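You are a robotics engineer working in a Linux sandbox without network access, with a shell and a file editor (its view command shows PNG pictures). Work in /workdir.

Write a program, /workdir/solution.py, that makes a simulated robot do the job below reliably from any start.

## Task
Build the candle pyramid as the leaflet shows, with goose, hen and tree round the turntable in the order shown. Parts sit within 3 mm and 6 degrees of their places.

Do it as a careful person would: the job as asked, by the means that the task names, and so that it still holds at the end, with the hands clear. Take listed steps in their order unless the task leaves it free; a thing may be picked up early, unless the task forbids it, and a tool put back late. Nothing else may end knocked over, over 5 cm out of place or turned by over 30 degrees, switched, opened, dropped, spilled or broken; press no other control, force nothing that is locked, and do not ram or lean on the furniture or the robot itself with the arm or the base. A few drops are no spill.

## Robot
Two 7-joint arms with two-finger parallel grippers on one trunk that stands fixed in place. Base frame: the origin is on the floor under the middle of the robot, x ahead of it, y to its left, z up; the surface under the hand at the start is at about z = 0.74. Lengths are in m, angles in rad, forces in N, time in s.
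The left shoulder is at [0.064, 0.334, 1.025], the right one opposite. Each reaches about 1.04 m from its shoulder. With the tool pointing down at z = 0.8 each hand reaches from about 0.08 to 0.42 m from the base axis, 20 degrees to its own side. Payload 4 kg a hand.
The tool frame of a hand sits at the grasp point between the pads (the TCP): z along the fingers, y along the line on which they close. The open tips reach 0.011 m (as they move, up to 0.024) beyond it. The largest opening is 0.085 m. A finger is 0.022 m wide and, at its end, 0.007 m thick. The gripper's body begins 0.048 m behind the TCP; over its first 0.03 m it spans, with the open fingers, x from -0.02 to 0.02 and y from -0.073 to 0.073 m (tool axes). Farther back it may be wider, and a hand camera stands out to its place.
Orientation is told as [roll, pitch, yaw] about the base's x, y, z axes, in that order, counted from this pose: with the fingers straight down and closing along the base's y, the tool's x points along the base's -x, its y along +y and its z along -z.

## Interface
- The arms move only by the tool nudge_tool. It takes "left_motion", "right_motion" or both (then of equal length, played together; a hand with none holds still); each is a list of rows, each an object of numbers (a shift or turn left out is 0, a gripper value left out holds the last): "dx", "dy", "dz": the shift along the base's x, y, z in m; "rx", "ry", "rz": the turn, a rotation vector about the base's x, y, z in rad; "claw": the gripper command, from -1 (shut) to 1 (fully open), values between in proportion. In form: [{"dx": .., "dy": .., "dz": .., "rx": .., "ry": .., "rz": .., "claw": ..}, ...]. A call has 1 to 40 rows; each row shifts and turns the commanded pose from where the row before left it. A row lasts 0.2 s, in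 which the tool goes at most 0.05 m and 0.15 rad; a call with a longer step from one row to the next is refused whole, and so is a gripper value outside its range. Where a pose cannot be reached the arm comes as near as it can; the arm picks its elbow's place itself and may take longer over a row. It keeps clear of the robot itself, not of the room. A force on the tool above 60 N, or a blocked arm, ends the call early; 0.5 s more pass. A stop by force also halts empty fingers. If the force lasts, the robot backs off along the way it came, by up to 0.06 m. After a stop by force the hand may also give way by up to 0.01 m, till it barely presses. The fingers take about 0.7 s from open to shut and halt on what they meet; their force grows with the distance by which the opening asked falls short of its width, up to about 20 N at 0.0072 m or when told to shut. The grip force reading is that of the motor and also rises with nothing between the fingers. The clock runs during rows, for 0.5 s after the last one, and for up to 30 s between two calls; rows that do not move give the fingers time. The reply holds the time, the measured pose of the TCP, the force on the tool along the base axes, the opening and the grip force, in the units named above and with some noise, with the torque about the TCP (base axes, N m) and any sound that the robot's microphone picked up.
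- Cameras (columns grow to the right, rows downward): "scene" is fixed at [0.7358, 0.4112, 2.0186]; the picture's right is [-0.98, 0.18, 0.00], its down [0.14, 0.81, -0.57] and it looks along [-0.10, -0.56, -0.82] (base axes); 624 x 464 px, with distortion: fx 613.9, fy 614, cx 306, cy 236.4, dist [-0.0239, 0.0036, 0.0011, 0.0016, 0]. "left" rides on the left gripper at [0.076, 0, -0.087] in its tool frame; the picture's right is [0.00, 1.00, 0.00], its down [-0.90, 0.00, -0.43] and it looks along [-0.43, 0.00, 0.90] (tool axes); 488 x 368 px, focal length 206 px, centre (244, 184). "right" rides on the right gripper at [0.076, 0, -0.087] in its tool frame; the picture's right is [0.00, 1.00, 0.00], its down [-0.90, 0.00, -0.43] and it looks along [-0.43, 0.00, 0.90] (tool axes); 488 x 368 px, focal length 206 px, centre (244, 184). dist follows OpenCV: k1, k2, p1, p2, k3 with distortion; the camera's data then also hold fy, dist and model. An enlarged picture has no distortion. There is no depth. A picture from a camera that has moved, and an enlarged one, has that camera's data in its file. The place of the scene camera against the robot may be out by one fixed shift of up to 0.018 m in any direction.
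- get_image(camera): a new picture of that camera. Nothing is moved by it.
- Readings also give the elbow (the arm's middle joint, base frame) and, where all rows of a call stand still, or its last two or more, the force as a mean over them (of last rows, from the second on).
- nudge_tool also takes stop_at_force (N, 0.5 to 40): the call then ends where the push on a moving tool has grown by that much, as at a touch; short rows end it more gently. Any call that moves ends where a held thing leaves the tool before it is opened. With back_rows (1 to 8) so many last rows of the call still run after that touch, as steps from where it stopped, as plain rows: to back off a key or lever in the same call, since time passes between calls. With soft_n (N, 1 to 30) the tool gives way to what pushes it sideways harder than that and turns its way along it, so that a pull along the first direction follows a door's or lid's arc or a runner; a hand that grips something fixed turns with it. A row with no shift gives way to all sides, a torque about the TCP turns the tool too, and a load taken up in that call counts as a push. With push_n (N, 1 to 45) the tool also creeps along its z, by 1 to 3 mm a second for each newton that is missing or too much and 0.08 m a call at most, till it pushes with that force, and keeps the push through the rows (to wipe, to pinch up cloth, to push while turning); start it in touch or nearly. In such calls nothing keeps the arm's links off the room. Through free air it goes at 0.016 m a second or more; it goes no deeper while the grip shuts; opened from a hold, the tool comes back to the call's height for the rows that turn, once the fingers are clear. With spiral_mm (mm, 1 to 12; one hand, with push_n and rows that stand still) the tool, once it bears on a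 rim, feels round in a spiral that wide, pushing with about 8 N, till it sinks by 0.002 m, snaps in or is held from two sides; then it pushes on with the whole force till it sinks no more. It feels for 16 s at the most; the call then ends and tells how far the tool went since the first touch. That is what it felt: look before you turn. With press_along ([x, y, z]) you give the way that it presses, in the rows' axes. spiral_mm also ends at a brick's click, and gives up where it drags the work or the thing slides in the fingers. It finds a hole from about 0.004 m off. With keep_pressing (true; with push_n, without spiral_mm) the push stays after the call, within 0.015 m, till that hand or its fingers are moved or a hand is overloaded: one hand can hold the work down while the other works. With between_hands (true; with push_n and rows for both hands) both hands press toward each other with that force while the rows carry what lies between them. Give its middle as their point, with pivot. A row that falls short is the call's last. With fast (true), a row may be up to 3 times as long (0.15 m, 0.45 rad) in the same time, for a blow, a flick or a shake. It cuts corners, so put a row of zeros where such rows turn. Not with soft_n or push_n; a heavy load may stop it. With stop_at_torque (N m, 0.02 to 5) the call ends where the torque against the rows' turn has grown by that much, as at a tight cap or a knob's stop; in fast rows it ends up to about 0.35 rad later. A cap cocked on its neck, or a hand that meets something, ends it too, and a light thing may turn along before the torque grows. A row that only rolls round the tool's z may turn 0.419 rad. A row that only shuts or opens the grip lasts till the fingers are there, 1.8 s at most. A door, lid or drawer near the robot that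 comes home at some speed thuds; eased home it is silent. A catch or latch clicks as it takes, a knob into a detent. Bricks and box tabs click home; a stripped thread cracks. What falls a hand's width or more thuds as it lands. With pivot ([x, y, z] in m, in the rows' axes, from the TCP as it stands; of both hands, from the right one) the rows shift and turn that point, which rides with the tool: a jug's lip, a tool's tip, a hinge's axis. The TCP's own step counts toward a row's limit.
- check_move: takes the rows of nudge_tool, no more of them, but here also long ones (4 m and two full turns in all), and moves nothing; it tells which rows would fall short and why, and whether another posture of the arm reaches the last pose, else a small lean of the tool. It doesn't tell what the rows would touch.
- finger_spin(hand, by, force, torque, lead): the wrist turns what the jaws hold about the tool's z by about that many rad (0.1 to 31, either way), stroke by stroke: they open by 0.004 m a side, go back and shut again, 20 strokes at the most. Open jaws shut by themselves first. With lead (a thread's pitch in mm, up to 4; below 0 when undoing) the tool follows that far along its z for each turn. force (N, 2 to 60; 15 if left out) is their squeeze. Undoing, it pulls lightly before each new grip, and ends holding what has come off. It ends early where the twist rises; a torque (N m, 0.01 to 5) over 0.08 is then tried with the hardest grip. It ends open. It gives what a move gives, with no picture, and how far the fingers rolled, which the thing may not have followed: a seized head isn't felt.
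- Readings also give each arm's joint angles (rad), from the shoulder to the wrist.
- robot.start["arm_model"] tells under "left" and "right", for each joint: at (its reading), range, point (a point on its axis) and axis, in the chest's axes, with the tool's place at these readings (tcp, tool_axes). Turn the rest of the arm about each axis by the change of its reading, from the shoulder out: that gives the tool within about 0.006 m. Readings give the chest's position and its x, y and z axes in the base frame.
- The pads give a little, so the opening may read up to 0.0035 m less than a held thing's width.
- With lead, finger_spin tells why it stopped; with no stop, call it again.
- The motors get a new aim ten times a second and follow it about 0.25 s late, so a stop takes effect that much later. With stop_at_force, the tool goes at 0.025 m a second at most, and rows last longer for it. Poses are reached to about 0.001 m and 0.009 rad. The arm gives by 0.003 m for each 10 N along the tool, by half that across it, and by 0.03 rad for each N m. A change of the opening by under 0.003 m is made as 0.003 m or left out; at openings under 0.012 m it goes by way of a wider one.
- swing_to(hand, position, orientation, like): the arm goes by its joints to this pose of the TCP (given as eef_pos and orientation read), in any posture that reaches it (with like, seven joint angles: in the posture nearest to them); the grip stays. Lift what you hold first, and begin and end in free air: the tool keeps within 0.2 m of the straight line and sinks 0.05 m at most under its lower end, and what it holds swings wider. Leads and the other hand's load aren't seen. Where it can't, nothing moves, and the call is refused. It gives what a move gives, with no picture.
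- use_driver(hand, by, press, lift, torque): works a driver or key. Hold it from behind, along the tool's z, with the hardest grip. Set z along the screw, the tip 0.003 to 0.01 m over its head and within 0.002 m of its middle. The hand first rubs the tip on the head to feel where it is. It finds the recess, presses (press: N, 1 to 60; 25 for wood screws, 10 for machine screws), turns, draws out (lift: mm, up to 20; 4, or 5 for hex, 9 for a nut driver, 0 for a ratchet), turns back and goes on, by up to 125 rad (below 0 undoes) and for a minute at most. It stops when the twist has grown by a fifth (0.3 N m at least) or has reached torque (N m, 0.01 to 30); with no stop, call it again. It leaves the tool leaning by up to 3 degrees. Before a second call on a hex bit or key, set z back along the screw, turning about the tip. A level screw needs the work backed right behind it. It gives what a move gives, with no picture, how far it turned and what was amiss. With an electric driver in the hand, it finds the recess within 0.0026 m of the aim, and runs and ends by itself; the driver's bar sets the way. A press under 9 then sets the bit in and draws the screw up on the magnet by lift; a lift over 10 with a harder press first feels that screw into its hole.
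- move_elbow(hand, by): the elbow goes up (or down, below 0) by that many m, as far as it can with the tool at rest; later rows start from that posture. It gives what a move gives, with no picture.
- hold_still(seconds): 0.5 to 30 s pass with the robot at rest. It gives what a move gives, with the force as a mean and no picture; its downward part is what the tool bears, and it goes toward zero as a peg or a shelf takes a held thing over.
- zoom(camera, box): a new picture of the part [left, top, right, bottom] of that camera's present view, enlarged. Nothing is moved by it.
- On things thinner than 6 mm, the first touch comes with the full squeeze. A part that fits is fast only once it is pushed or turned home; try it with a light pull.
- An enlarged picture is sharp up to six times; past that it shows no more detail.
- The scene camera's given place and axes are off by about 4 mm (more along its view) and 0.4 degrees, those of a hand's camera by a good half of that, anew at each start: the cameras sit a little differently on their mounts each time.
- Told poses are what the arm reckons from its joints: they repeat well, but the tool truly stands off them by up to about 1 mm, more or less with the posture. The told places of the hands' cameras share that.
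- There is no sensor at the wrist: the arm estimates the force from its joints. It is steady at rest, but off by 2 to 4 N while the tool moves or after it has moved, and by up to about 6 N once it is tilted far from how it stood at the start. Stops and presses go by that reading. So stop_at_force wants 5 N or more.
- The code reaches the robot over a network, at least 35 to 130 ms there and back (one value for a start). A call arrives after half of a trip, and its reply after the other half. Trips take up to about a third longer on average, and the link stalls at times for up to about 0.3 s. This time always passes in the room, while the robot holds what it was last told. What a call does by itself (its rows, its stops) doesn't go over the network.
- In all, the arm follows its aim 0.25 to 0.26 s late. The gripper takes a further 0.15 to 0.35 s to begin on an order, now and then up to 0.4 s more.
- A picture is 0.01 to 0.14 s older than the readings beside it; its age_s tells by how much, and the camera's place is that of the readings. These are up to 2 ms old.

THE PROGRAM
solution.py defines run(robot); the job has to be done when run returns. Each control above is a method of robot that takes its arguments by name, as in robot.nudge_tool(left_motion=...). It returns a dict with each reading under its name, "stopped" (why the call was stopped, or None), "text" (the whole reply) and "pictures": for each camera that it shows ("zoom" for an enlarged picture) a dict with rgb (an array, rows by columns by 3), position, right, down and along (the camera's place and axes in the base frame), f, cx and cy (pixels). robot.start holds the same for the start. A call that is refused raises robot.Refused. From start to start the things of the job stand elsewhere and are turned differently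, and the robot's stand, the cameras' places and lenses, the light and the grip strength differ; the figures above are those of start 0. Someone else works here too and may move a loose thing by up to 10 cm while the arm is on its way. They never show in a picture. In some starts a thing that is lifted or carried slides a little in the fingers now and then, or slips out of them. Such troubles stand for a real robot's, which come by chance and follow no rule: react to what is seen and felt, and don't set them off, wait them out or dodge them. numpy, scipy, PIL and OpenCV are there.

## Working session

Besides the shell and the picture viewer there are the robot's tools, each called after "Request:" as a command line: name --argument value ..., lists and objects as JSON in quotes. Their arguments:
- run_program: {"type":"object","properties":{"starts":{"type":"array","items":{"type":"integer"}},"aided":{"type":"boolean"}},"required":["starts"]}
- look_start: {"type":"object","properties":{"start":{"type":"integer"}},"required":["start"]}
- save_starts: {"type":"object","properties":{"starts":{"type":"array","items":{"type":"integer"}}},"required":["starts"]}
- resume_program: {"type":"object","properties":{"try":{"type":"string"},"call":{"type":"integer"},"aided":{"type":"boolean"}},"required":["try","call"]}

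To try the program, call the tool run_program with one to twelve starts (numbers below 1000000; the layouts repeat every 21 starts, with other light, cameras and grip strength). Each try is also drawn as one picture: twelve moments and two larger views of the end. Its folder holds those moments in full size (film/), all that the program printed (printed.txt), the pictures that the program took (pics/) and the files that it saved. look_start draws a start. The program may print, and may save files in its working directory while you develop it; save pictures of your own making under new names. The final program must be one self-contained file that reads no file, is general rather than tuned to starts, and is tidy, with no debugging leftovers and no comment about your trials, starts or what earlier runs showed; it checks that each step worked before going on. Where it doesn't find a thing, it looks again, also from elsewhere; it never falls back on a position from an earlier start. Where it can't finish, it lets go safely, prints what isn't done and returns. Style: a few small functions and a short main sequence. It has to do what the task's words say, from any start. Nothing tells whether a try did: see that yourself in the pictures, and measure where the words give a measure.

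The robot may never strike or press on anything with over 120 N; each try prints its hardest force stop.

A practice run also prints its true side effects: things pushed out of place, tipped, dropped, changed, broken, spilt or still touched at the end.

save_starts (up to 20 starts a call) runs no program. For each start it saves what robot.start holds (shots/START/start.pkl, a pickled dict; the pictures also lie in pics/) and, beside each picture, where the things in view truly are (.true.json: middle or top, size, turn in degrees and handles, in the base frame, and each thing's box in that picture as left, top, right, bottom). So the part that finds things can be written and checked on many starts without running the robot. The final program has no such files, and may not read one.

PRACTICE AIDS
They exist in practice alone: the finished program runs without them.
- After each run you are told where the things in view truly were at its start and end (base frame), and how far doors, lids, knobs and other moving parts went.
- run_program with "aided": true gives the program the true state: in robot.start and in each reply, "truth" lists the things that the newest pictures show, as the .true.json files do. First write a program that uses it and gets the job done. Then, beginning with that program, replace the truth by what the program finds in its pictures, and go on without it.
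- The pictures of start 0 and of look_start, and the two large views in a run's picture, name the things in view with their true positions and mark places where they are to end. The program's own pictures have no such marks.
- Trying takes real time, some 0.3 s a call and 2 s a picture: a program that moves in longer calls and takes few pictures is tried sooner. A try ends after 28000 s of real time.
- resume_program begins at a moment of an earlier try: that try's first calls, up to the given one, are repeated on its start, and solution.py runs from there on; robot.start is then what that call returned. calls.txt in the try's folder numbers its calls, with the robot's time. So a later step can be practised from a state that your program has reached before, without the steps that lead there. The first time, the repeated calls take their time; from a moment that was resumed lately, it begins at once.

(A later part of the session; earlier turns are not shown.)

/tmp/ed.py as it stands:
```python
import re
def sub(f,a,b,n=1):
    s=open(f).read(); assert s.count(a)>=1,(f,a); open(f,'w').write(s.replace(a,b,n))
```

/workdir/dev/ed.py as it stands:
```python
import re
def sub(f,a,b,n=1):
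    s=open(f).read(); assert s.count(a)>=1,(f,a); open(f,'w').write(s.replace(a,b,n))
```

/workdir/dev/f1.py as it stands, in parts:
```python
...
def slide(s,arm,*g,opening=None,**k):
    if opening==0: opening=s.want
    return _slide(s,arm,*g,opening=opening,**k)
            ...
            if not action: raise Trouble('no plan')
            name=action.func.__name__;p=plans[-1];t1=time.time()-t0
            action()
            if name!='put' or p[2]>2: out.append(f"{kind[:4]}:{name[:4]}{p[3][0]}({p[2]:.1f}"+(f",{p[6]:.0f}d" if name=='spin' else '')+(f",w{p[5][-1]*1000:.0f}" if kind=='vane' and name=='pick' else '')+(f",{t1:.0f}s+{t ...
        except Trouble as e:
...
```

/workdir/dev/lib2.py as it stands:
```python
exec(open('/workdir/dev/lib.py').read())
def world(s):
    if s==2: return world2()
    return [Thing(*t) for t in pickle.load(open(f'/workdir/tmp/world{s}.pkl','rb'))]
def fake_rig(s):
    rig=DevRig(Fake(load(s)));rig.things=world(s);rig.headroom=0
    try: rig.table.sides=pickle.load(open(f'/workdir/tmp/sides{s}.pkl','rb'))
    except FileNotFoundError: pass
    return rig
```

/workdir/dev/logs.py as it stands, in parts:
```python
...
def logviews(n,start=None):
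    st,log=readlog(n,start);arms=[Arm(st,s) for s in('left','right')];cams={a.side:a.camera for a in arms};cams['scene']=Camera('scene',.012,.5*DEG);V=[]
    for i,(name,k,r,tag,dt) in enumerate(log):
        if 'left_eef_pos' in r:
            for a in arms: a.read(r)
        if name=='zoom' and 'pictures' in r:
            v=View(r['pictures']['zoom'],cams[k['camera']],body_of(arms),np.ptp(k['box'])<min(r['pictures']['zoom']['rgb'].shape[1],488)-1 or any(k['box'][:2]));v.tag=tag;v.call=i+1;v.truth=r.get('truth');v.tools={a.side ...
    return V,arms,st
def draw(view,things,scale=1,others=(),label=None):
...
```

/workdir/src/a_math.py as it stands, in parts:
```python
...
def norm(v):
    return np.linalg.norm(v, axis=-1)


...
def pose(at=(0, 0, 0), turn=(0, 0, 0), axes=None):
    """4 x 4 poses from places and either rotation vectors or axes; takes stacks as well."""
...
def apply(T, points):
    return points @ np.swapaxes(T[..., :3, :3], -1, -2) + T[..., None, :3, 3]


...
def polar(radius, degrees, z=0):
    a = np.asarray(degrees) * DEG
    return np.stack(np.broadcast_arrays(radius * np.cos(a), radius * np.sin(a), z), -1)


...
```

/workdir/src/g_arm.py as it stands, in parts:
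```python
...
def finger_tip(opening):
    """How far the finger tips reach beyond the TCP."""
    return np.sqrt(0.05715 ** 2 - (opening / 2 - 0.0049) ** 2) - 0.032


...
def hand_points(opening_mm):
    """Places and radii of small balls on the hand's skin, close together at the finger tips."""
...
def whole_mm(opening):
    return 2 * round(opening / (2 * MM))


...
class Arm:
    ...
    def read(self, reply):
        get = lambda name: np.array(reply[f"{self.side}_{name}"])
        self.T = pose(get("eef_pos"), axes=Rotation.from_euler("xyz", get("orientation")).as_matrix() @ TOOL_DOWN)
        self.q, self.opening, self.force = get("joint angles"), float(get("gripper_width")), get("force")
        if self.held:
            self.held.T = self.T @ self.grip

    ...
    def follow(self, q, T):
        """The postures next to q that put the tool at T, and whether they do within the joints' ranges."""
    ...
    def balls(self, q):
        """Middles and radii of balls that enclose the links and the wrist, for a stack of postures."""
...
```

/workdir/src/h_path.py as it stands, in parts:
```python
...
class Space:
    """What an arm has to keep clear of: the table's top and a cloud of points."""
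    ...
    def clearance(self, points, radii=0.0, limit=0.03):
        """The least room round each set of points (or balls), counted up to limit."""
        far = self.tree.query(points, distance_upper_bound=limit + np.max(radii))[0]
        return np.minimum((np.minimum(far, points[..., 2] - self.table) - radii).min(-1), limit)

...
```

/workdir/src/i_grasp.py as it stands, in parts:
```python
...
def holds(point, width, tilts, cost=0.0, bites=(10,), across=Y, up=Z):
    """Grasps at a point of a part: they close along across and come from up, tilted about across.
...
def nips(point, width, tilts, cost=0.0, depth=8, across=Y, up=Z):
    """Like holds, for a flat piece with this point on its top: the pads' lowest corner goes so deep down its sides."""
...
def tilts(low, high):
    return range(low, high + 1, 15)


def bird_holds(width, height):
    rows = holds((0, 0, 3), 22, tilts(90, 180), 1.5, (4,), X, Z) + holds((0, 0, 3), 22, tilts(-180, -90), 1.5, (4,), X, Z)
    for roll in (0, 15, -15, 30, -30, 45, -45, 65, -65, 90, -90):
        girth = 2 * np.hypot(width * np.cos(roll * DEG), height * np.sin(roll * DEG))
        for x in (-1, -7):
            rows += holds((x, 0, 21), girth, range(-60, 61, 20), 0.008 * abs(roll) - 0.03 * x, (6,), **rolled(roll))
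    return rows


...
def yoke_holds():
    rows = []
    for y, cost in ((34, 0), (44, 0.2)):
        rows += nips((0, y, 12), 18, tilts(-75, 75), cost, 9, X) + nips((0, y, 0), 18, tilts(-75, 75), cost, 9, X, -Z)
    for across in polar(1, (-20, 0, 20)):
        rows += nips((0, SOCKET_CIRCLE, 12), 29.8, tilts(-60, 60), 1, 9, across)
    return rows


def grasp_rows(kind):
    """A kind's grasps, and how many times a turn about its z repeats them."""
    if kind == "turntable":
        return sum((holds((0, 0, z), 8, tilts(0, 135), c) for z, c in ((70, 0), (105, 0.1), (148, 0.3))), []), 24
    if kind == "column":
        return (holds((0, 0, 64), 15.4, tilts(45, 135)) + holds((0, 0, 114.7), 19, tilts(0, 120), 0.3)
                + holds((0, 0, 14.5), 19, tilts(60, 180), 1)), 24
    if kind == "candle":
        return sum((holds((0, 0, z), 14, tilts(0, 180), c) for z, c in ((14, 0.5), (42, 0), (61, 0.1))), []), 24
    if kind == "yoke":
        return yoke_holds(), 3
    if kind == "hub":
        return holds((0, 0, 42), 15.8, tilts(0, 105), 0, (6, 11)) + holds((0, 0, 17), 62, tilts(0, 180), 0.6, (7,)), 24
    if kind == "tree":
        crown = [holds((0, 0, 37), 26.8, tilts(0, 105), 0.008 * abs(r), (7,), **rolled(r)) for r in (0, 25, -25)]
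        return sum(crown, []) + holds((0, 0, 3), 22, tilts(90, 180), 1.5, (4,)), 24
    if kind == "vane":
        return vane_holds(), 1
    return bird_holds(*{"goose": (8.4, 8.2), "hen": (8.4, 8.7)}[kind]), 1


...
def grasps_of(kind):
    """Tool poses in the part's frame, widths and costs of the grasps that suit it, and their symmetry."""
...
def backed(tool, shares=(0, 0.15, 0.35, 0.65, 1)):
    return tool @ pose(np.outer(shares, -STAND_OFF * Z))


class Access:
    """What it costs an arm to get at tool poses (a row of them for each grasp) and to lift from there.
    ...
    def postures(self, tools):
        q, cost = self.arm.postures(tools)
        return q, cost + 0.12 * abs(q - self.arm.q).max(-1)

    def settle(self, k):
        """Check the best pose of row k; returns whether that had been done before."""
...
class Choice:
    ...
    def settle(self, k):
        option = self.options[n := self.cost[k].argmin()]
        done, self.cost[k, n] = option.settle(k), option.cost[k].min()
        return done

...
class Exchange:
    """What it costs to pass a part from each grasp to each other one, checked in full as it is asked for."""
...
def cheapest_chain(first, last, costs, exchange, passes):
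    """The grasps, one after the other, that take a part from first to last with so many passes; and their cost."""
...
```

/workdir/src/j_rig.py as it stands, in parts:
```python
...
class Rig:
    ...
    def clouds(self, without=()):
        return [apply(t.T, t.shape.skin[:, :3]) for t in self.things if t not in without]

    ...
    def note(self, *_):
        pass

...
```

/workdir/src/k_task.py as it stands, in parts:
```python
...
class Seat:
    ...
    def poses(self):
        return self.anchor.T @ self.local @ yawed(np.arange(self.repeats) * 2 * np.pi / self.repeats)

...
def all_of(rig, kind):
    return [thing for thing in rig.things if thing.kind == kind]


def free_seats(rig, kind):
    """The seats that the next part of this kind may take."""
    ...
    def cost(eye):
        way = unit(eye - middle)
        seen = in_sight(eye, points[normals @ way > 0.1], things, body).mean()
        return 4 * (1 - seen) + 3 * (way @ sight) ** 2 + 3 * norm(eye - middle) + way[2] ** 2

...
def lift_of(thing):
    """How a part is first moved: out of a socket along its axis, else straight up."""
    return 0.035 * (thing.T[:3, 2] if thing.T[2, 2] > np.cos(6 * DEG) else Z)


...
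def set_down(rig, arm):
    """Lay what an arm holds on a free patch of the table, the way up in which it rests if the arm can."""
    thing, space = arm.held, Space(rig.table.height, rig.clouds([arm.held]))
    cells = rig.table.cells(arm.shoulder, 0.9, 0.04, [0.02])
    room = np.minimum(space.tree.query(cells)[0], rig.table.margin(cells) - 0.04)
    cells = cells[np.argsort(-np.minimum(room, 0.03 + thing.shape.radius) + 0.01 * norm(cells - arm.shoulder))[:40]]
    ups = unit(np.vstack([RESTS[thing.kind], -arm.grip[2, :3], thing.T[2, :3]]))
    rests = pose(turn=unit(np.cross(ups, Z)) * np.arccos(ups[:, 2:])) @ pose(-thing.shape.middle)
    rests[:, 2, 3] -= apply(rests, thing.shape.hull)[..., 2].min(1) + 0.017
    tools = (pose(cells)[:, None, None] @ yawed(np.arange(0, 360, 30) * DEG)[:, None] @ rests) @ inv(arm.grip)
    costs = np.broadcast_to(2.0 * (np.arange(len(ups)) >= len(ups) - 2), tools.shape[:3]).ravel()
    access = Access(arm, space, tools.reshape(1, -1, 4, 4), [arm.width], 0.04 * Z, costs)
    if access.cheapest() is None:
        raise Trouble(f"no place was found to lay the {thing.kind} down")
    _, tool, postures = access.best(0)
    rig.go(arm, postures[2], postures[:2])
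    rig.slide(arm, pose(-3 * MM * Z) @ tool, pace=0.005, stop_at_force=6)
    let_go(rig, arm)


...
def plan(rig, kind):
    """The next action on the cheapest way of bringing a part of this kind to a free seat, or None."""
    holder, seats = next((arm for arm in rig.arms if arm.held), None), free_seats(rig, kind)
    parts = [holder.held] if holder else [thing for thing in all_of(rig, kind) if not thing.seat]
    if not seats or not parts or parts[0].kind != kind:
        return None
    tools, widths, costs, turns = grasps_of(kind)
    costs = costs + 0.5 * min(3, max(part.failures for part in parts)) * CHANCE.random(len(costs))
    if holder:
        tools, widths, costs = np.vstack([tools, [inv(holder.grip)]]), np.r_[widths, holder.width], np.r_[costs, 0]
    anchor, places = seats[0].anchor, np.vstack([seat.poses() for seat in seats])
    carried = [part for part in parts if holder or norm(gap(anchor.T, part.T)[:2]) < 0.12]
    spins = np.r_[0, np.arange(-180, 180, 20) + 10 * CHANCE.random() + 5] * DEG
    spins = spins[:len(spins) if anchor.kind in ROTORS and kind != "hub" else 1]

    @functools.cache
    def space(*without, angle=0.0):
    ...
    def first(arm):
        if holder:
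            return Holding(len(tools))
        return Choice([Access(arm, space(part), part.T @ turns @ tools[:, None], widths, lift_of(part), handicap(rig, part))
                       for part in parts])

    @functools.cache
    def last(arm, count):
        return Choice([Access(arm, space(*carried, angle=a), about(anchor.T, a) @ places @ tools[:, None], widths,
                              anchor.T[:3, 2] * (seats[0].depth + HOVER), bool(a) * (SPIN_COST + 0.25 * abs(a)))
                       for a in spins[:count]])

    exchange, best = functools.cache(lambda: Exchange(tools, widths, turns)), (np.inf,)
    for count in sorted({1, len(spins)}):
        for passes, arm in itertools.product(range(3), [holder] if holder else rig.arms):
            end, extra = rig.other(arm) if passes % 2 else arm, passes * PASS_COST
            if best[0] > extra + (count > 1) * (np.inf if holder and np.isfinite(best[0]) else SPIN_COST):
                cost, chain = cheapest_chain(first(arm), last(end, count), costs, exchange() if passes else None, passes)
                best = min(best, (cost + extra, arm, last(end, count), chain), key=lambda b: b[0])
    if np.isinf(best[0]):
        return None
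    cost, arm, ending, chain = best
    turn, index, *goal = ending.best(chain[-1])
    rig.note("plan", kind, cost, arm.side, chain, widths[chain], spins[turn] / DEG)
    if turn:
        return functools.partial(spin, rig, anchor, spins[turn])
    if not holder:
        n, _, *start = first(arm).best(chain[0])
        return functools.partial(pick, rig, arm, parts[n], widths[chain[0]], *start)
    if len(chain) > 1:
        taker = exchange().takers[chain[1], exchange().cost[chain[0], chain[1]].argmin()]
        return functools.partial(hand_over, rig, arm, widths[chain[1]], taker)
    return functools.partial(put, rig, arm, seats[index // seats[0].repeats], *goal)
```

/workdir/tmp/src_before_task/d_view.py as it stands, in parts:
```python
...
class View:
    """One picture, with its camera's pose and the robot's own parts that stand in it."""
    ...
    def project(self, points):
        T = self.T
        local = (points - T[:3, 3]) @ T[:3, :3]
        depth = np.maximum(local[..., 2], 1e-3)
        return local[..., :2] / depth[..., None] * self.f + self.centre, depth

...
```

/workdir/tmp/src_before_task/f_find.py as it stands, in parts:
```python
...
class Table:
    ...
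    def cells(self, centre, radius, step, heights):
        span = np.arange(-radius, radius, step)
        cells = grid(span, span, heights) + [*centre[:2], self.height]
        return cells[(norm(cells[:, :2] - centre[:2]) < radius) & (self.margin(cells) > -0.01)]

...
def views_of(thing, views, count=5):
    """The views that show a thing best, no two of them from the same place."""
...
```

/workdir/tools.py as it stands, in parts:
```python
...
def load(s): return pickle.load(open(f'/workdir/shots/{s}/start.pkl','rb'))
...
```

```bash
cd /workdir && python3 - <<'EOF'
exec(open('/workdir/dev/ed.py').read())
I='/workdir/src/i_grasp.py'
sub(I,"""        return holds((0, 0, 42), 15.8, tilts(0, 105), 0, (6, 11)) + holds((0, 0, 17), 62, tilts(0, 180), 0.6, (7,)), 24
""","""        knob = holds((0, 0, 42), 15.8, tilts(0, 105), 0, (6, 11)) + nips((0, 0, 47.5), 15.8, tilts(0, 75), 1, 6.3)
        return knob + holds((0, 0, 17), 62, tilts(0, 180), 0.6, (7,)), 24
""")
EOF
cat > dev/q4.py <<'EOF'
exec(open('/workdir/dev/lib2.py').read())
tools,widths,costs,turns=grasps_of('vane')
print(len(tools))
ex=Exchange(tools,widths,turns)
def d(k):
    T=tools[k];tip=T[:3,3]+T[:3,2]*finger_tip(widths[k])
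    return f"{k} w{widths[k]*1000:.1f} tip{(tip*1000).round()} z{T[:3,2].round(1)}"
beam=[k for k in range(len(tools)) if abs(widths[k]-.0102)<1e-5 and costs[k]<.5]
for k in range(0,len(tools)):
    if .0075<widths[k]<.008 or k%8==0 and widths[k]>.0104:
        rough=np.isfinite(ex.cost[k,beam,0]).sum()
        for j in beam:
            if np.isfinite(ex.cost[k,j,0]): ex.settle(k,j)
        if k%2==0: print(d(k),'rough',rough,'ok',[j for j in beam if np.isfinite(ex.cost[k,j,0])])
EOF
export OPENBLAS_NUM_THREADS=1; python3 dev/q4.py; python3 dev/q2.py 11 yoke;  python3 dev/q2.py 4 hen
```

```text
198
40 w10.5 tip[20.  0.  5.] z[ 0.3  1.  -0. ] rough 0 ok []
48 w10.5 tip[28. -5.  5.] z[ 0.7  0.7 -0. ] rough 0 ok []
56 w10.5 tip[17.  0.  5.] z[-0.3  1.  -0. ] rough 0 ok []
64 w10.5 tip[24.  3.  5.] z[ 0.5 -0.9 -0. ] rough 0 ok []
72 w10.5 tip[10.  5.  5.] z[-0.7 -0.7 -0. ] rough 0 ok []
80 w10.5 tip[20. -3.  5.] z[ 0. -1. -0.] rough 0 ok []
88 w7.8 tip[ 0. -4. -5.] z[0.  0.8 0.6] rough 28 ok []
90 w7.8 tip[  0.  -5. -21.] z[ 0.   0.7 -0.7] rough 4 ok []
92 w7.8 tip[  0.  -3. -20.] z[ 0.   0.9 -0.5] rough 14 ok []
94 w7.8 tip[  0.  -0. -17.] z[ 0.   1.  -0.3] rough 28 ok []
96 w7.8 tip[  0.   3. -14.] z[0. 1. 0.] rough 28 ok []
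98 w7.8 tip[ 0. -3. -7.] z[0.  0.9 0.5] rough 28 ok []
100 w7.8 tip[ 0. -5. -6.] z[0.  0.7 0.7] rough 28 ok []
102 w7.8 tip[ 0. -7. -5.] z[0.  0.5 0.9] rough 28 ok [26, 27, 32, 33]
104 w7.8 tip[ 0.  7. -5.] z[ 0.  -0.5  0.9] rough 28 ok [27, 32, 33]
106 w7.8 tip[ 0.  5. -6.] z[ 0.  -0.7  0.7] rough 28 ok []
108 w7.8 tip[ 0.  3. -7.] z[ 0.  -0.9  0.5] rough 28 ok []
110 w7.8 tip[  0.  -3. -14.] z[ 0. -1.  0.] rough 28 ok []
112 w7.8 tip[  0.   0. -17.] z[ 0.  -1.  -0.3] rough 28 ok []
114 w7.8 tip[  0.   3. -20.] z[ 0.  -0.9 -0.5] rough 14 ok []
116 w7.8 tip[  0.   5. -21.] z[ 0.  -0.7 -0.7] rough 6 ok []
118 w7.8 tip[ -6.   0. -12.] z[-1.   0.   0.3] rough 20 ok [8, 9, 10, 11, 12, 13, 14, 15, 16, 17, 18, 19, 20, 26, 27, 28, 29, 30, 31, 32]
120 w7.8 tip[ -5.   0. -11.] z[-0.9  0.   0.5] rough 24 ok [8, 9, 10, 11, 12, 13, 14, 15, 18, 19, 20, 21, 22, 26, 27, 28, 29, 30, 31, 32, 33, 34]
122 w7.8 tip[ -4.   0. -10.] z[-0.7  0.   0.7] rough 27 ok [8, 9, 10, 11, 12, 13, 18, 19, 20, 21, 22, 23, 24, 26, 27, 28, 29, 30, 31, 32, 33, 34, 35]
124 w7.8 tip[-3.  0. -9.] z[-0.5  0.   0.9] rough 28 ok [8, 9, 10, 11, 12, 13, 14, 15, 16, 17, 18, 19, 20, 21, 22, 23, 24, 25, 26, 27, 28, 29, 30, 31, 32, 33, 34, 35]
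126 w7.8 tip[-2.  0. -8.] z[-0.3  0.   1. ] rough 28 ok [8, 9, 10, 11, 12, 13, 14, 15, 16, 17, 18, 19, 20, 21, 22, 23, 24, 25, 26, 27, 28, 29, 30, 31, 32, 33, 34, 35]
128 w7.8 tip[-0.  0. -8.] z[-0.  0.  1.] rough 28 ok [8, 9, 10, 11, 12, 13, 14, 15, 16, 17, 18, 19, 20, 21, 22, 23, 24, 25, 26, 27, 28, 29, 30, 31, 32, 33, 34, 35]
130 w7.8 tip[ 2.  0. -8.] z[0.3 0.  1. ] rough 28 ok [8, 9, 10, 11, 12, 13, 14, 15, 16, 17, 18, 19, 20, 21, 22, 23, 24, 25, 26, 27, 28, 29, 30, 31, 32, 33, 34, 35]
132 w7.8 tip[ 3.  0. -9.] z[0.5 0.  0.9] rough 28 ok [8, 9, 10, 11, 12, 13, 14, 15, 16, 17, 18, 19, 20, 21, 22, 23, 24, 25, 26, 27, 28, 29, 30, 31, 32, 33, 34, 35]
134 w7.8 tip[  4.   0. -10.] z[0.7 0.  0.7] rough 28 ok [8, 9, 10, 11, 12, 13, 14, 15, 16, 17, 18, 19, 20, 21, 22, 23, 24, 25, 26, 27, 28, 29, 30, 31, 32, 33, 34, 35]
136 w7.8 tip[  5.   0. -11.] z[0.9 0.  0.5] rough 24 ok [10, 11, 12, 13, 14, 15, 18, 19, 20, 21, 22, 23, 24, 25, 28, 29, 30, 31, 32, 33, 34, 35]
138 w7.8 tip[  6.   0. -12.] z[1.  0.  0.3] rough 20 ok [12, 13, 18, 19, 20, 21, 22, 23, 24, 25, 30, 31, 32, 33, 34, 35]
140 w7.8 tip[  6.   0. -14.] z[1. 0. 0.] rough 16 ok [14, 15, 18, 19, 20, 21, 22, 23, 24, 25, 32, 33, 34, 35]
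126 grasps
[ 0.999 -0.466  0.738] [  -0.   -0. -124.] handicap 0.0
    left [] 0
    right [] 0
seat [ 0.651 -0.44   0.887] 105.0
    left [] 0
    right [(7, 18), (43, 18), (6, 18), (5, 18), (42, 18), (41, 18), (45, 18), (9, 18), (44, 18), (8, 18), (47, 18), (4, 18)] 34
96 grasps
[ 0.854 -0.337  0.74 ] [-1.  1. 57.] handicap 0.0
    left [] 0
    right [(45, 17), (31, 17), (44, 17), (30, 17), (83, 17), (82, 17), (73, 17), (72, 17)] 8
seat [0.7   0.083 0.793] -25.0
    left [(64, 17), (86, 17), (62, 17), (63, 17), (65, 17), (88, 17), (87, 17), (89, 17)] 8
    right [(64, 17), (62, 17), (88, 17), (86, 17), (89, 17), (63, 17), (65, 17), (87, 17)] 8
```

```bash
cd /workdir && cat > dev/q5.py <<'EOF'
"""why is a thing out of reach: python3 dev/q5.py layout kind [index]"""
exec(open('/workdir/dev/lib2.py').read())
s=int(sys.argv[1]);kind=sys.argv[2]
rig=fake_rig(s)
for k in STEPS[:STEPS.index(kind)]:
    for t in all_of(rig,k):
        st=free_seats(rig,k)[0];t.T=st.poses()[0];t.seat=st
t=all_of(rig,kind)[int(sys.argv[3]) if len(sys.argv)>3 else 0]
tools,widths,costs,turns=grasps_of(kind)
print([(o.kind,o.T[:2,3].round(2).tolist()) for o in rig.things if norm(o.T[:2,3]-t.T[:2,3])<.3])
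others=[o for o in rig.things if o is not t];spaces=[Space(-1,[apply(o.T,o.shape.skin[:,:3])]) for o in others]+[Space(rig.table.height,[np.zeros((1,3))])];names=[o.kind for o in others]+['table']
for arm in rig.arms:
    G=(t.T@turns@tools[:,None]);n=0
    for k,m in itertools.product(range(len(tools)),range(len(turns))):
        q,c=arm.postures(G[k,m][None])
        if not np.isfinite(c).any(): continue
        pts,rad=hand_points(whole_mm(widths[k]+GRIP_PLAY));j=c[0].argmin();Q,ok=arm.follow(q[0,j],G[k,m][None])
        h=[sp.clearance(apply(backed(G[k,m]),pts),rad).min() for sp in spaces];b=[sp.clearance(*arm.balls(Q)[:2]).min() for sp in spaces]
        n+=1
        if n<25: print(arm.side,k,m,round(widths[k]*1000),'z',G[k,m][:3,2].round(2),'elbow',Q[0,3].round(2),'hand',names[np.argmin(h)],round(min(h)*1000,1),'arm',names[np.argmin(b)],round(min(b)*1000,1))
EOF
export OPENBLAS_NUM_THREADS=1; python3 dev/q5.py 11 yoke; python3 - <<'EOF'
exec(open('/workdir/dev/lib2.py').read())
for s in (0,1,3,4,5,7,11,13,16):
    rig=fake_rig(s);c=rig.table.cells(np.array([.6,0,0]),1.5,.01,[0]);b=rig.things[0].T[:3,3]
    print(s,'base',b.round(3),'table x',c[:,0].min().round(2),c[:,0].max().round(2),'y',c[:,1].min().round(2),c[:,1].max().round(2),'yoke',all_of(rig,'yoke')[0].T[:3,3].round(3))
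EOF
```

```text
[('column', [0.7, -0.49]), ('yoke', [1.0, -0.47]), ('tripod', [0.9, -0.31])]
right 0 2 18 z [ 0.78  0.37 -0.5 ] elbow 0.44 hand leaflet -3.0 arm leaflet -36.1
right 1 2 18 z [ 0.78  0.37 -0.5 ] elbow 0.44 hand leaflet -2.6 arm leaflet -36.1
right 36 2 18 z [ 0.78  0.37 -0.5 ] elbow 0.52 hand leaflet -3.0 arm leaflet -36.6
right 37 2 18 z [ 0.78  0.37 -0.5 ] elbow 0.52 hand leaflet -3.0 arm leaflet -36.6
right 72 2 30 z [ 0.86  0.08 -0.5 ] elbow 1.07 hand leaflet -3.7 arm column -35.7
right 73 2 30 z [ 0.86  0.08 -0.5 ] elbow 1.07 hand leaflet -3.0 arm column -35.7
right 74 2 30 z [ 0.7   0.07 -0.71] elbow 0.83 hand leaflet -1.6 arm leaflet -6.5
right 75 2 30 z [ 0.7   0.07 -0.71] elbow 0.83 hand leaflet -2.5 arm column 8.5
right 90 2 30 z [ 0.78  0.37 -0.5 ] elbow 0.69 hand leaflet -3.6 arm leaflet -43.0
right 91 2 30 z [ 0.78  0.37 -0.5 ] elbow 0.69 hand leaflet -3.1 arm leaflet -43.0
right 92 2 30 z [ 0.64  0.3  -0.71] elbow 0.42 hand leaflet -2.6 arm leaflet -29.3
right 93 2 30 z [ 0.64  0.3  -0.71] elbow 0.42 hand leaflet -2.9 arm leaflet -24.5
0 base [ 0.651 -0.438  0.74 ] table x 0.07 1.44 y -1.2 0.16 yoke [ 0.972 -0.33   0.74 ]
1 base [0.652 0.103 0.739] table x 0.46 1.22 y -0.51 0.72 yoke [0.941 0.318 0.752]
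3 base [0.704 0.106 0.74 ] table x 0.49 1.21 y -0.51 0.71 yoke [0.867 0.39  0.75 ]
4 base [0.714 0.114 0.74 ] table x 0.49 1.21 y -0.51 0.71 yoke [0.845 0.368 0.753]
5 base [ 0.652 -0.412  0.74 ] table x 0.05 1.43 y -1.21 0.16 yoke [ 0.992 -0.265  0.742]
7 base [0.417 0.642 0.739] table x -0.19 1.19 y 0.01 1.41 yoke [0.318 0.925 0.744]
11 base [ 0.651 -0.44   0.739] table x 0.05 1.42 y -1.21 0.15 yoke [ 0.999 -0.466  0.738]
13 base [0.767 0.003 0.739] table x 0.47 1.2 y -0.6 0.61 yoke [0.919 0.301 0.746]
16 base [0.473 0.722 0.739] table x -0.17 1.23 y 0.05 1.43 yoke [0.34  0.907 0.745]
```

```bash
cd /workdir && cat dev/logs.py; cat > dev/w1.py <<'EOF'
"""overlay saved worlds on the start's scene picture"""
exec(open('/workdir/dev/lib2.py').read())
ims=[]
for s in eval(sys.argv[1]):
    rig=fake_rig(s);st=load(s);v=View(st['pictures']['scene'],rig.scene);v.centre=v.centre;im=cv2.resize(v.rgb,None,fx=1.5,fy=1.5)
    for t in rig.things:
        h=cv2.convexHull((v.project(apply(t.T,t.shape.hull))[0]*1.5).astype(np.int32));cv2.polylines(im,[h],True,(0,255,255) if t.kind!='leaflet' else (255,0,255),1)
    print(s,[(t.T[:3,3].round(3),(np.arctan2(t.T[1,0],t.T[0,0])/DEG).round()) for t in all_of(rig,'leaflet')])
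    ims.append(im)
cv2.imwrite('/workdir/tmp/w1.png',np.hstack(ims)[...,::-1])
EOF
python3 dev/w1.py "[11,5]"
```

```text
exec(open('/workdir/dev/lib.py').read())
def rundir(n,start=None):
    g=sorted(glob.glob('/workdir/runs/*' if n is None else f'/workdir/runs/{int(n):03d}_start{"*" if start is None else start}'));return g[-1]
def readlog(n,start=None): return pickle.load(open(rundir(n,start)+'/log.pkl','rb'))
def logviews(n,start=None):
    st,log=readlog(n,start);arms=[Arm(st,s) for s in('left','right')];cams={a.side:a.camera for a in arms};cams['scene']=Camera('scene',.012,.5*DEG);V=[]
    for i,(name,k,r,tag,dt) in enumerate(log):
        if 'left_eef_pos' in r:
            for a in arms: a.read(r)
        if name=='zoom' and 'pictures' in r:
            v=View(r['pictures']['zoom'],cams[k['camera']],body_of(arms),np.ptp(k['box'])<min(r['pictures']['zoom']['rgb'].shape[1],488)-1 or any(k['box'][:2]));v.tag=tag;v.call=i+1;v.truth=r.get('truth');v.tools={a.side:(a.T,a.q,a.opening) for a in arms};V.append(v)
    return V,arms,st
def draw(view,things,scale=1,others=(),label=None):
    im=cv2.resize(view.rgb,None,fx=scale,fy=scale,interpolation=cv2.INTER_CUBIC if scale>1 else cv2.INTER_AREA)
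    for t in things:
        e=contour(t,view,list(things)+list(others),500)
        if not len(e): continue
        px,n,_=edge_normals(view,apply(t.T,e[:,:3]),e[:,3:]@t.T[:3,:3].T)
        off,st=find_edges(view,px,n,4)
        ok=((abs(off)<1)&(st>0)).any(1)
        for p,o in zip(px,ok): cv2.circle(im,tuple(np.round(((p+.5)*scale-.5)*16).astype(int)),11,(0,255,255) if o else (0,0,255),-1,cv2.LINE_AA,4)
    if label is not None: cv2.putText(im,str(label),(3,14),0,.5,(0,255,0),1)
    return im
def mk(shape,T):
    SHAPES['x']=shape;return Thing('x',T)
11 [(array([ 0.645, -0.691,  0.74 ]), np.float64(-38.0))]
5 [(array([ 0.717, -0.726,  0.74 ]), np.float64(-43.0))]
```

View /workdir/tmp/w1.png

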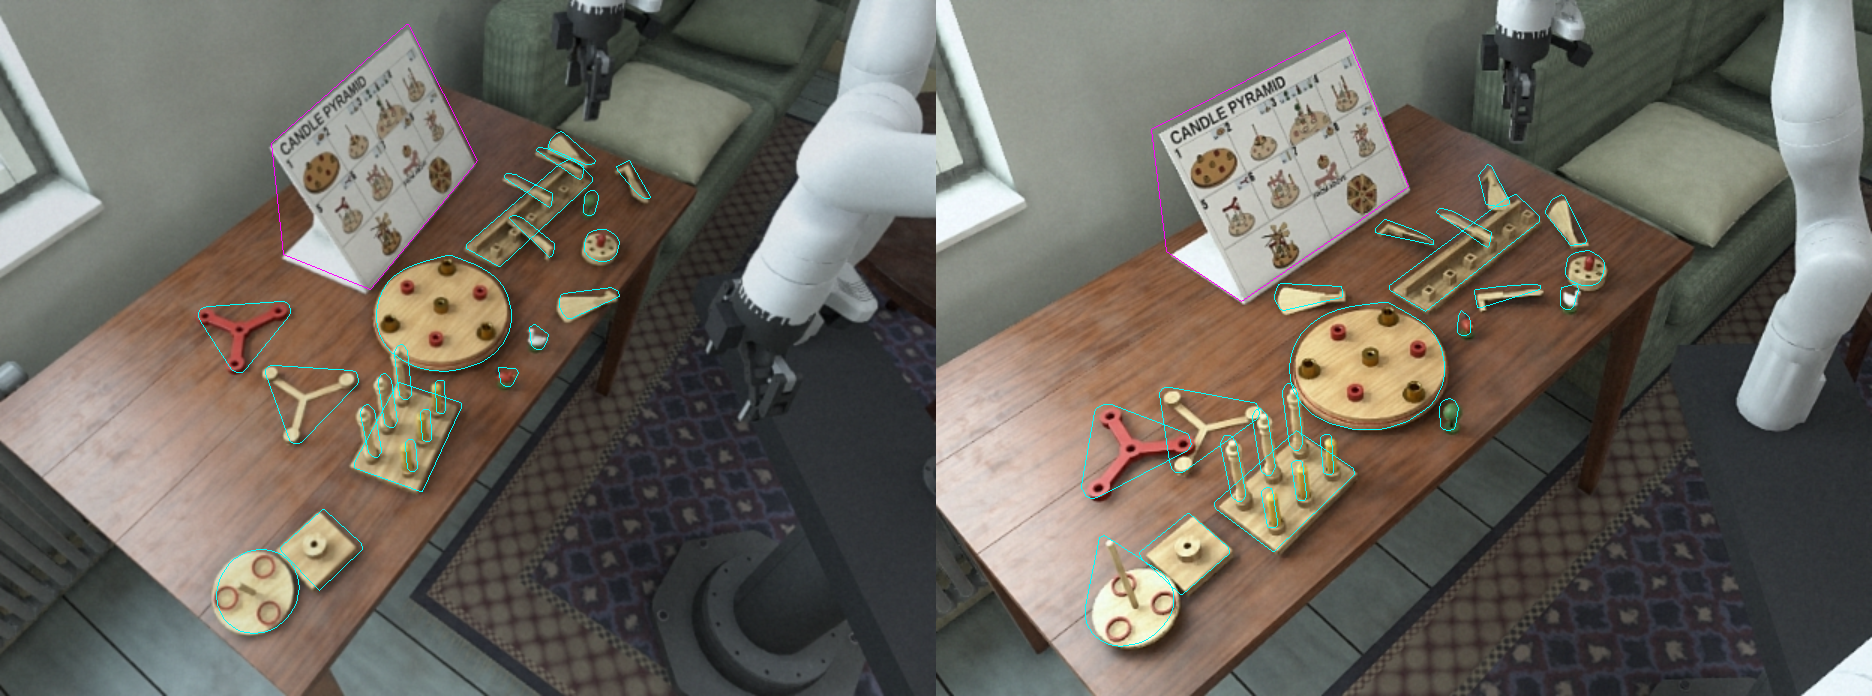

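```bash
cd /workdir && python3 - <<'EOF'
exec(open('/workdir/dev/ed.py').read())
I='/workdir/src/i_grasp.py'
sub(I,"for across in polar(1, (-20, 0, 20)):\n        rows += nips((0, SOCKET_CIRCLE, 12), 29.8, tilts(-60, 60), 1, 9, across)","for across in polar(1, range(-75, 76, 15)):\n        rows += nips((0, SOCKET_CIRCLE, 12), 29.8, tilts(-60, 60), 1, 9, across)")
sub(I,"for roll in (0, 15, -15, 30, -30, 45, -45, 65, -65, 90, -90):","for roll in (0, 12, -12, 22, -22, 32, -32, 45, -45, 65, -65, 90, -90):")
sub(I,"girth, range(-60, 61, 20), 0.008","girth, tilts(-60, 60), 0.008")
K='/workdir/src/k_task.py'
sub(K,"for passes, arm in itertools.product(range(3), [holder] if holder else rig.arms):","for passes, arm in itertools.product(range(3 if failures else 2), [holder] if holder else rig.arms):")
sub(K,"""    costs = costs + 0.5 * min(3, max(part.failures for part in parts)) * CHANCE.random(len(costs))
""","""    failures = min(3, max(part.failures for part in parts))
    costs = costs + 0.5 * failures * CHANCE.random(len(costs))
""")
sub(K,"""    if np.isinf(best[0]):
        return None
    cost, arm, ending, chain = best
""","""    if np.isinf(best[0]) and holder:
        return functools.partial(set_down, rig, holder)
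    if np.isinf(best[0]):
        arm, (cost, chain) = min([(arm, cheapest_chain(first(arm), first(arm), costs, None, 0)) for arm in rig.arms],
                                 key=lambda option: option[1][0])
        rig.note("plan", kind, cost + 100, arm.side, chain, widths[:1], 0)
        return picking(arm, chain[0]) if chain else None
    cost, arm, ending, chain = best
""")
sub(K,"""        n, _, *start = first(arm).best(chain[0])
        return functools.partial(pick, rig, arm, parts[n], widths[chain[0]], *start)
""","""        return picking(arm, chain[0])
""")
sub(K,"""    exchange, best = functools""","""    def picking(arm, k):
        n, _, *start = first(arm).best(k)
        return functools.partial(pick, rig, arm, parts[n], widths[k], *start)

    exchange, best = functools""")
sub(K,"""    rig.slide(arm, pose(-3 * MM * Z) @ tool, pace=0.005, stop_at_force=6)
""","""    rig.slide(arm, pose(-3 * MM * Z) @ tool, pace=0.005, stop_at_force=6)
    thing.failures += 1
""")
sub('/workdir/dev/f1.py',"name=action.func.__name__;p=plans[-1];","name=action.func.__name__;p=plans[-1] if plans else (0,0,0,'-');")
sub('/workdir/dev/f1.py',"""            if name!='put' or p[2]>2: out""","""            if name not in('put','pick') or p[2]>(6.5 if kind=='vane' else 2.5) or time.time()-t0>8: out""")
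EOF
export OPENBLAS_NUM_THREADS=1; (timeout 570 python3 dev/f1.py "[1,3,4,5,6,7]" > tmp/f1a.txt 2>&1 & timeout 570 python3 dev/f1.py "[10,11,16,17,18,8]" > tmp/f1b.txt 2>&1; wait); cat tmp/f1a.txt tmp/f1b.txt
```

```text
1 cpu 94 sim 595 hen:spinr(2.7,75d) vane:putl(0.3,0s+20) vane:spinr(1.6,-48d) vane:handr(4.5) **vane FAIL no plan 1s**
3 cpu 167 sim 640 hen:putl(0.7,0s+66) tree:spinr(1.5,87d) vane:handr(4.6,0s+9) vane:spinr(6.8,54d) vane:handr(4.6) **vane FAIL no plan 1s**
4 cpu 105 sim 691 hen:pickr(100.8) hen:set_-(0.0) hen:spinr(4.3,-50d) hen:pickr(3.3) cand:pickr(0.2,1s+8) vane:handr(4.5) vane:handr(4.4) vane:handl(4.5) vane:spinr(7.0,93d) vane:handr(4.6)
5 cpu 87 sim 684 vane:handr(4.6) vane:handl(4.2) vane:spinr(6.5,55d) vane:handr(4.5) vane:spinr(6.5,67d) vane:handr(4.4)
6 cpu 88 sim 680 vane:putl(0.2,0s+8) vane:spinr(2.3,-70d,5s+4) vane:handr(4.1) vane:handr(4.1)
10 cpu 149 sim 654 colu:putr(0.1,0s+30) hub:putl(0.1,0s+24) vane:handr(4.1) vane:putl(0.4,0s+8) vane:handl(4.2) vane:handl(4.6) **vane FAIL no plan 1s**
11 cpu 85 sim 674 goos:spinl(1.7,-33d) **yoke FAIL no plan 0s** vane:handr(4.5) vane:handr(4.6) vane:spinr(8.3,-127d) vane:pickr(7.4,w2) vane:handr(4.9)
16 cpu 58 sim 576 vane:handl(4.9) vane:spinl(7.2,54d) vane:handl(4.9) **vane FAIL no plan 1s**
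17 cpu 87 sim 626 vane:spinr(1.9,108d) vane:handl(4.5) vane:spinr(6.8,93d) vane:handr(4.5)
18 cpu 116 sim 715 vane:handr(4.1) vane:handr(4.4) vane:handl(4.6) vane:spinr(8.4,-105d) vane:pickr(7.1,w2) vane:handr(4.6)
```

```bash
cd /workdir && cat > dev/q6.py <<'EOF'
"""things that no arm can pick when the rest of their kind is gone"""
exec(open('/workdir/dev/lib2.py').read())
for s in eval(sys.argv[1]):
    rig=fake_rig(s);out=[]
    for kind in STEPS:
        tools,widths,costs,turns=grasps_of(kind);ts=all_of(rig,kind)
        for i,t in enumerate(ts):
            n=[]
            if kind in('vane','yoke','goose','hen'):
              for arm in rig.arms:
                a=Access(arm,Space(rig.table.height,rig.clouds(ts)),t.T@turns@tools[:,None],widths,lift_of(t));c=0
                for k in range(len(tools)):
                    while np.isfinite(a.cost[k]).any() and not a.settle(k): pass
                n.append(int(np.isfinite(a.cost).any(1).sum()))
              if sum(n)<5: out.append(f"{kind}{i} {t.T[:3,3].round(3)} {Rotation.from_matrix(t.T[:3,:3]).as_euler('xyz',degrees=True).round()} {n}")
        for t in ts:
            st=free_seats(rig,kind)[0];t.T=st.poses()[0];t.seat=st
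    print(s,'; '.join(out),flush=True)
EOF
export OPENBLAS_NUM_THREADS=1; (python3 dev/q6.py "[0,1,2,3,4,5,6,7,8]" > tmp/f1a.txt 2>&1 & python3 dev/q6.py "[9,10,11,12,13,15,16,17,18]" > tmp/f1b.txt 2>&1; wait); cat tmp/f1a.txt tmp/f1b.txt;  python3 dev/q5.py 11 yoke | cut -c1-100 | tail -14
```

```text
0 yoke0 [ 0.972 -0.33   0.74 ] [ 2.  0. 60.] [0, 1]
1 vane4 [0.798 0.07  0.749] [-65.  -0.  59.] [0, 0]
2 
3 vane4 [ 0.727 -0.314  0.78 ] [-24.  23.  15.] [0, 0]
4 vane5 [ 0.728 -0.236  0.77 ] [-39.  17.  26.] [0, 4]
5 yoke0 [ 0.992 -0.265  0.742] [ 2.  0. 94.] [0, 4]
6 
7 vane4 [0.673 0.541 0.75 ] [-65.  -0.  93.] [2, 0]
8 
9 
10 vane5 [ 0.706 -0.129  0.778] [-25.  23. -20.] [0, 0]
11 yoke0 [ 0.999 -0.466  0.738] [  -0.   -0. -124.] [0, 0]; vane2 [ 0.344 -0.435  0.75 ] [-62.   1.   8.] [0, 2]
12 vane2 [ 0.835 -0.216  0.751] [-66.  -0.  70.] [0, 2]
13 
15 vane2 [ 0.871 -0.201  0.751] [-65.   0.  82.] [0, 0]; vane5 [0.928 0.062 0.75 ] [ -64.   -0. -130.] [0, 4]
16 vane3 [0.869 0.361 0.75 ] [-65.  -0.  54.] [0, 0]
17 
18 hen0 [ 0.831 -0.141  0.739] [ -0.  -0. -80.] [2, 2]; vane3 [ 0.783 -0.44   0.751] [-60.   2. 168.] [0, 2]
right 36 2 18 z [ 0.78  0.37 -0.5 ] elbow 0.52 hand leaflet -3.0 arm leaflet -36.6
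right 37 2 18 z [ 0.78  0.37 -0.5 ] elbow 0.52 hand leaflet -3.0 arm leaflet -36.6
right 72 2 30 z [ 0.86 -0.07 -0.5 ] elbow 1.16 hand leaflet -1.3 arm column -50.7
right 73 2 30 z [ 0.86 -0.07 -0.5 ] elbow 1.14 hand leaflet -1.0 arm column -50.7
right 74 2 30 z [ 0.7  -0.06 -0.71] elbow 0.91 hand table 2.5 arm column 4.5
right 75 2 30 z [ 0.7  -0.06 -0.71] elbow 0.91 hand table 2.5 arm column 4.5
right 84 2 30 z [ 0.85  0.16 -0.5 ] elbow 1.01 hand leaflet -2.8 arm table -29.5
right 85 2 30 z [ 0.85  0.16 -0.5 ] elbow 1.01 hand leaflet -2.7 arm column -15.8
right 86 2 30 z [ 0.69  0.13 -0.71] elbow 0.77 hand leaflet -3.2 arm leaflet -16.5
right 87 2 30 z [ 0.69  0.13 -0.71] elbow 0.77 hand leaflet -3.2 arm leaflet 2.0
right 102 2 30 z [ 0.78  0.37 -0.5 ] elbow 0.69 hand leaflet -3.6 arm leaflet -43.0
right 103 2 30 z [ 0.78  0.37 -0.5 ] elbow 0.69 hand leaflet -3.1 arm leaflet -43.0
right 104 2 30 z [ 0.64  0.3  -0.71] elbow 0.42 hand leaflet -2.6 arm leaflet -29.3
right 105 2 30 z [ 0.64  0.3  -0.71] elbow 0.42 hand leaflet -2.9 arm leaflet -24.5
```

```bash
cd /workdir && export OPENBLAS_NUM_THREADS=1; sed -i 's/if n<25: print/if k%2==0 and min(h)>-.0015 and min(b)>-.01: print/' dev/q5.py; python3 dev/q5.py 3 vane 4 | cut -c1-200 | head -20;  python3 dev/q5.py 10 vane 5 | cut -c1-200 | head -20; cat > dev/w2.py <<'EOF'
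"""crop of a thing in the survey's hand views"""
exec(open('/workdir/dev/logs.py').read());exec(open('/workdir/dev/lib2.py').read())
ims=[]
for s,kind,i in eval(sys.argv[1]):
    run=[g for g in glob.glob(f'/workdir/runs/01[123]_start{s}')][-1];V,arms,st=logviews(int(run.split('/')[-1][:3]),s);fx=pickle.load(open(f'/workdir/tmp/fix{s}.pkl','rb'))
    for v in V: v.camera.fix=fx[v.camera.name] if isinstance(fx,dict) else v.camera.fix
    W=world(s);t=[w for w in W if w.kind==kind][i];row=[]
    for v in views_of(t,V,3):
        im=draw(v,[t],3,W);c=(v.project(apply(t.T,t.shape.middle[None]))[0][0]*3).astype(int);r=int(3*.085*v.f/v.project(t.T[:3,3])[1])
        row.append(cv2.resize(cv2.getRectSubPix(im,(2*r,2*r),tuple(map(float,c))),(400,400)))
    ims.append(np.hstack(row+[np.zeros((400,400,3),np.uint8)]*(3-len(row))))
cv2.imwrite('/workdir/tmp/w2.png',np.vstack(ims)[...,::-1])
EOF
python3 dev/w2.py "[(3,'vane',4),(10,'vane',5)]"
```

```text
[('rack', [0.7, -0.21]), ('vane', [0.7, -0.13]), ('vane', [0.7, -0.07]), ('vane', [0.64, -0.41]), ('vane', [0.87, -0.14]), ('vane', [0.73, -0.31]), ('vane', [0.63, -0.24])]
right 8 0 10 z [ 0.65 -0.04 -0.76] elbow 1.75 hand rack 1.3 arm base 30.0
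right 10 0 10 z [ 0.45 -0.18 -0.87] elbow 1.49 hand rack 0.5 arm base 30.0
right 12 0 10 z [ 0.23 -0.3  -0.93] elbow 1.1 hand rack 0.8 arm base 30.0
right 14 0 10 z [-0.01 -0.4  -0.92] elbow 0.56 hand rack 1.2 arm base 30.0
right 26 0 10 z [ 0.65 -0.04 -0.76] elbow 1.73 hand rack 1.2 arm base 30.0
right 28 0 10 z [ 0.45 -0.18 -0.87] elbow 1.47 hand rack 1.5 arm base 30.0
right 30 0 10 z [ 0.23 -0.3  -0.93] elbow 1.08 hand rack 0.5 arm base 30.0
right 36 0 10 z [ 0.36  0.76 -0.54] elbow 1.14 hand rack -1.1 arm base 30.0
right 38 0 10 z [ 0.11  0.85 -0.52] elbow 0.56 hand rack -0.9 arm base 30.0
right 48 0 10 z [ 0.36  0.76 -0.54] elbow 1.13 hand rack -1.1 arm base 30.0
right 50 0 10 z [ 0.11  0.85 -0.52] elbow 0.54 hand rack -0.8 arm base 30.0
[('base', [0.73, 0.04]), ('leaflet', [0.93, -0.17]), ('rack', [0.68, -0.26]), ('column', [0.69, 0.11]), ('column', [0.69, -0.02]), ('column', [0.8, 0.04]), ('candle', [0.77, -0.04]), ('candle', [0.78,
right 36 0 10 z [ 0.73  0.41 -0.55] elbow 1.91 hand rack -0.7 arm base 30.0
right 38 0 10 z [ 0.57  0.63 -0.53] elbow 1.73 hand vane -0.9 arm vane 29.7
right 90 0 8 z [-0.22  0.45 -0.87] elbow 0.53 hand rack 0.0 arm base 30.0
right 92 0 8 z [-0.1   0.65 -0.75] elbow 0.87 hand rack -0.3 arm base 30.0
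```

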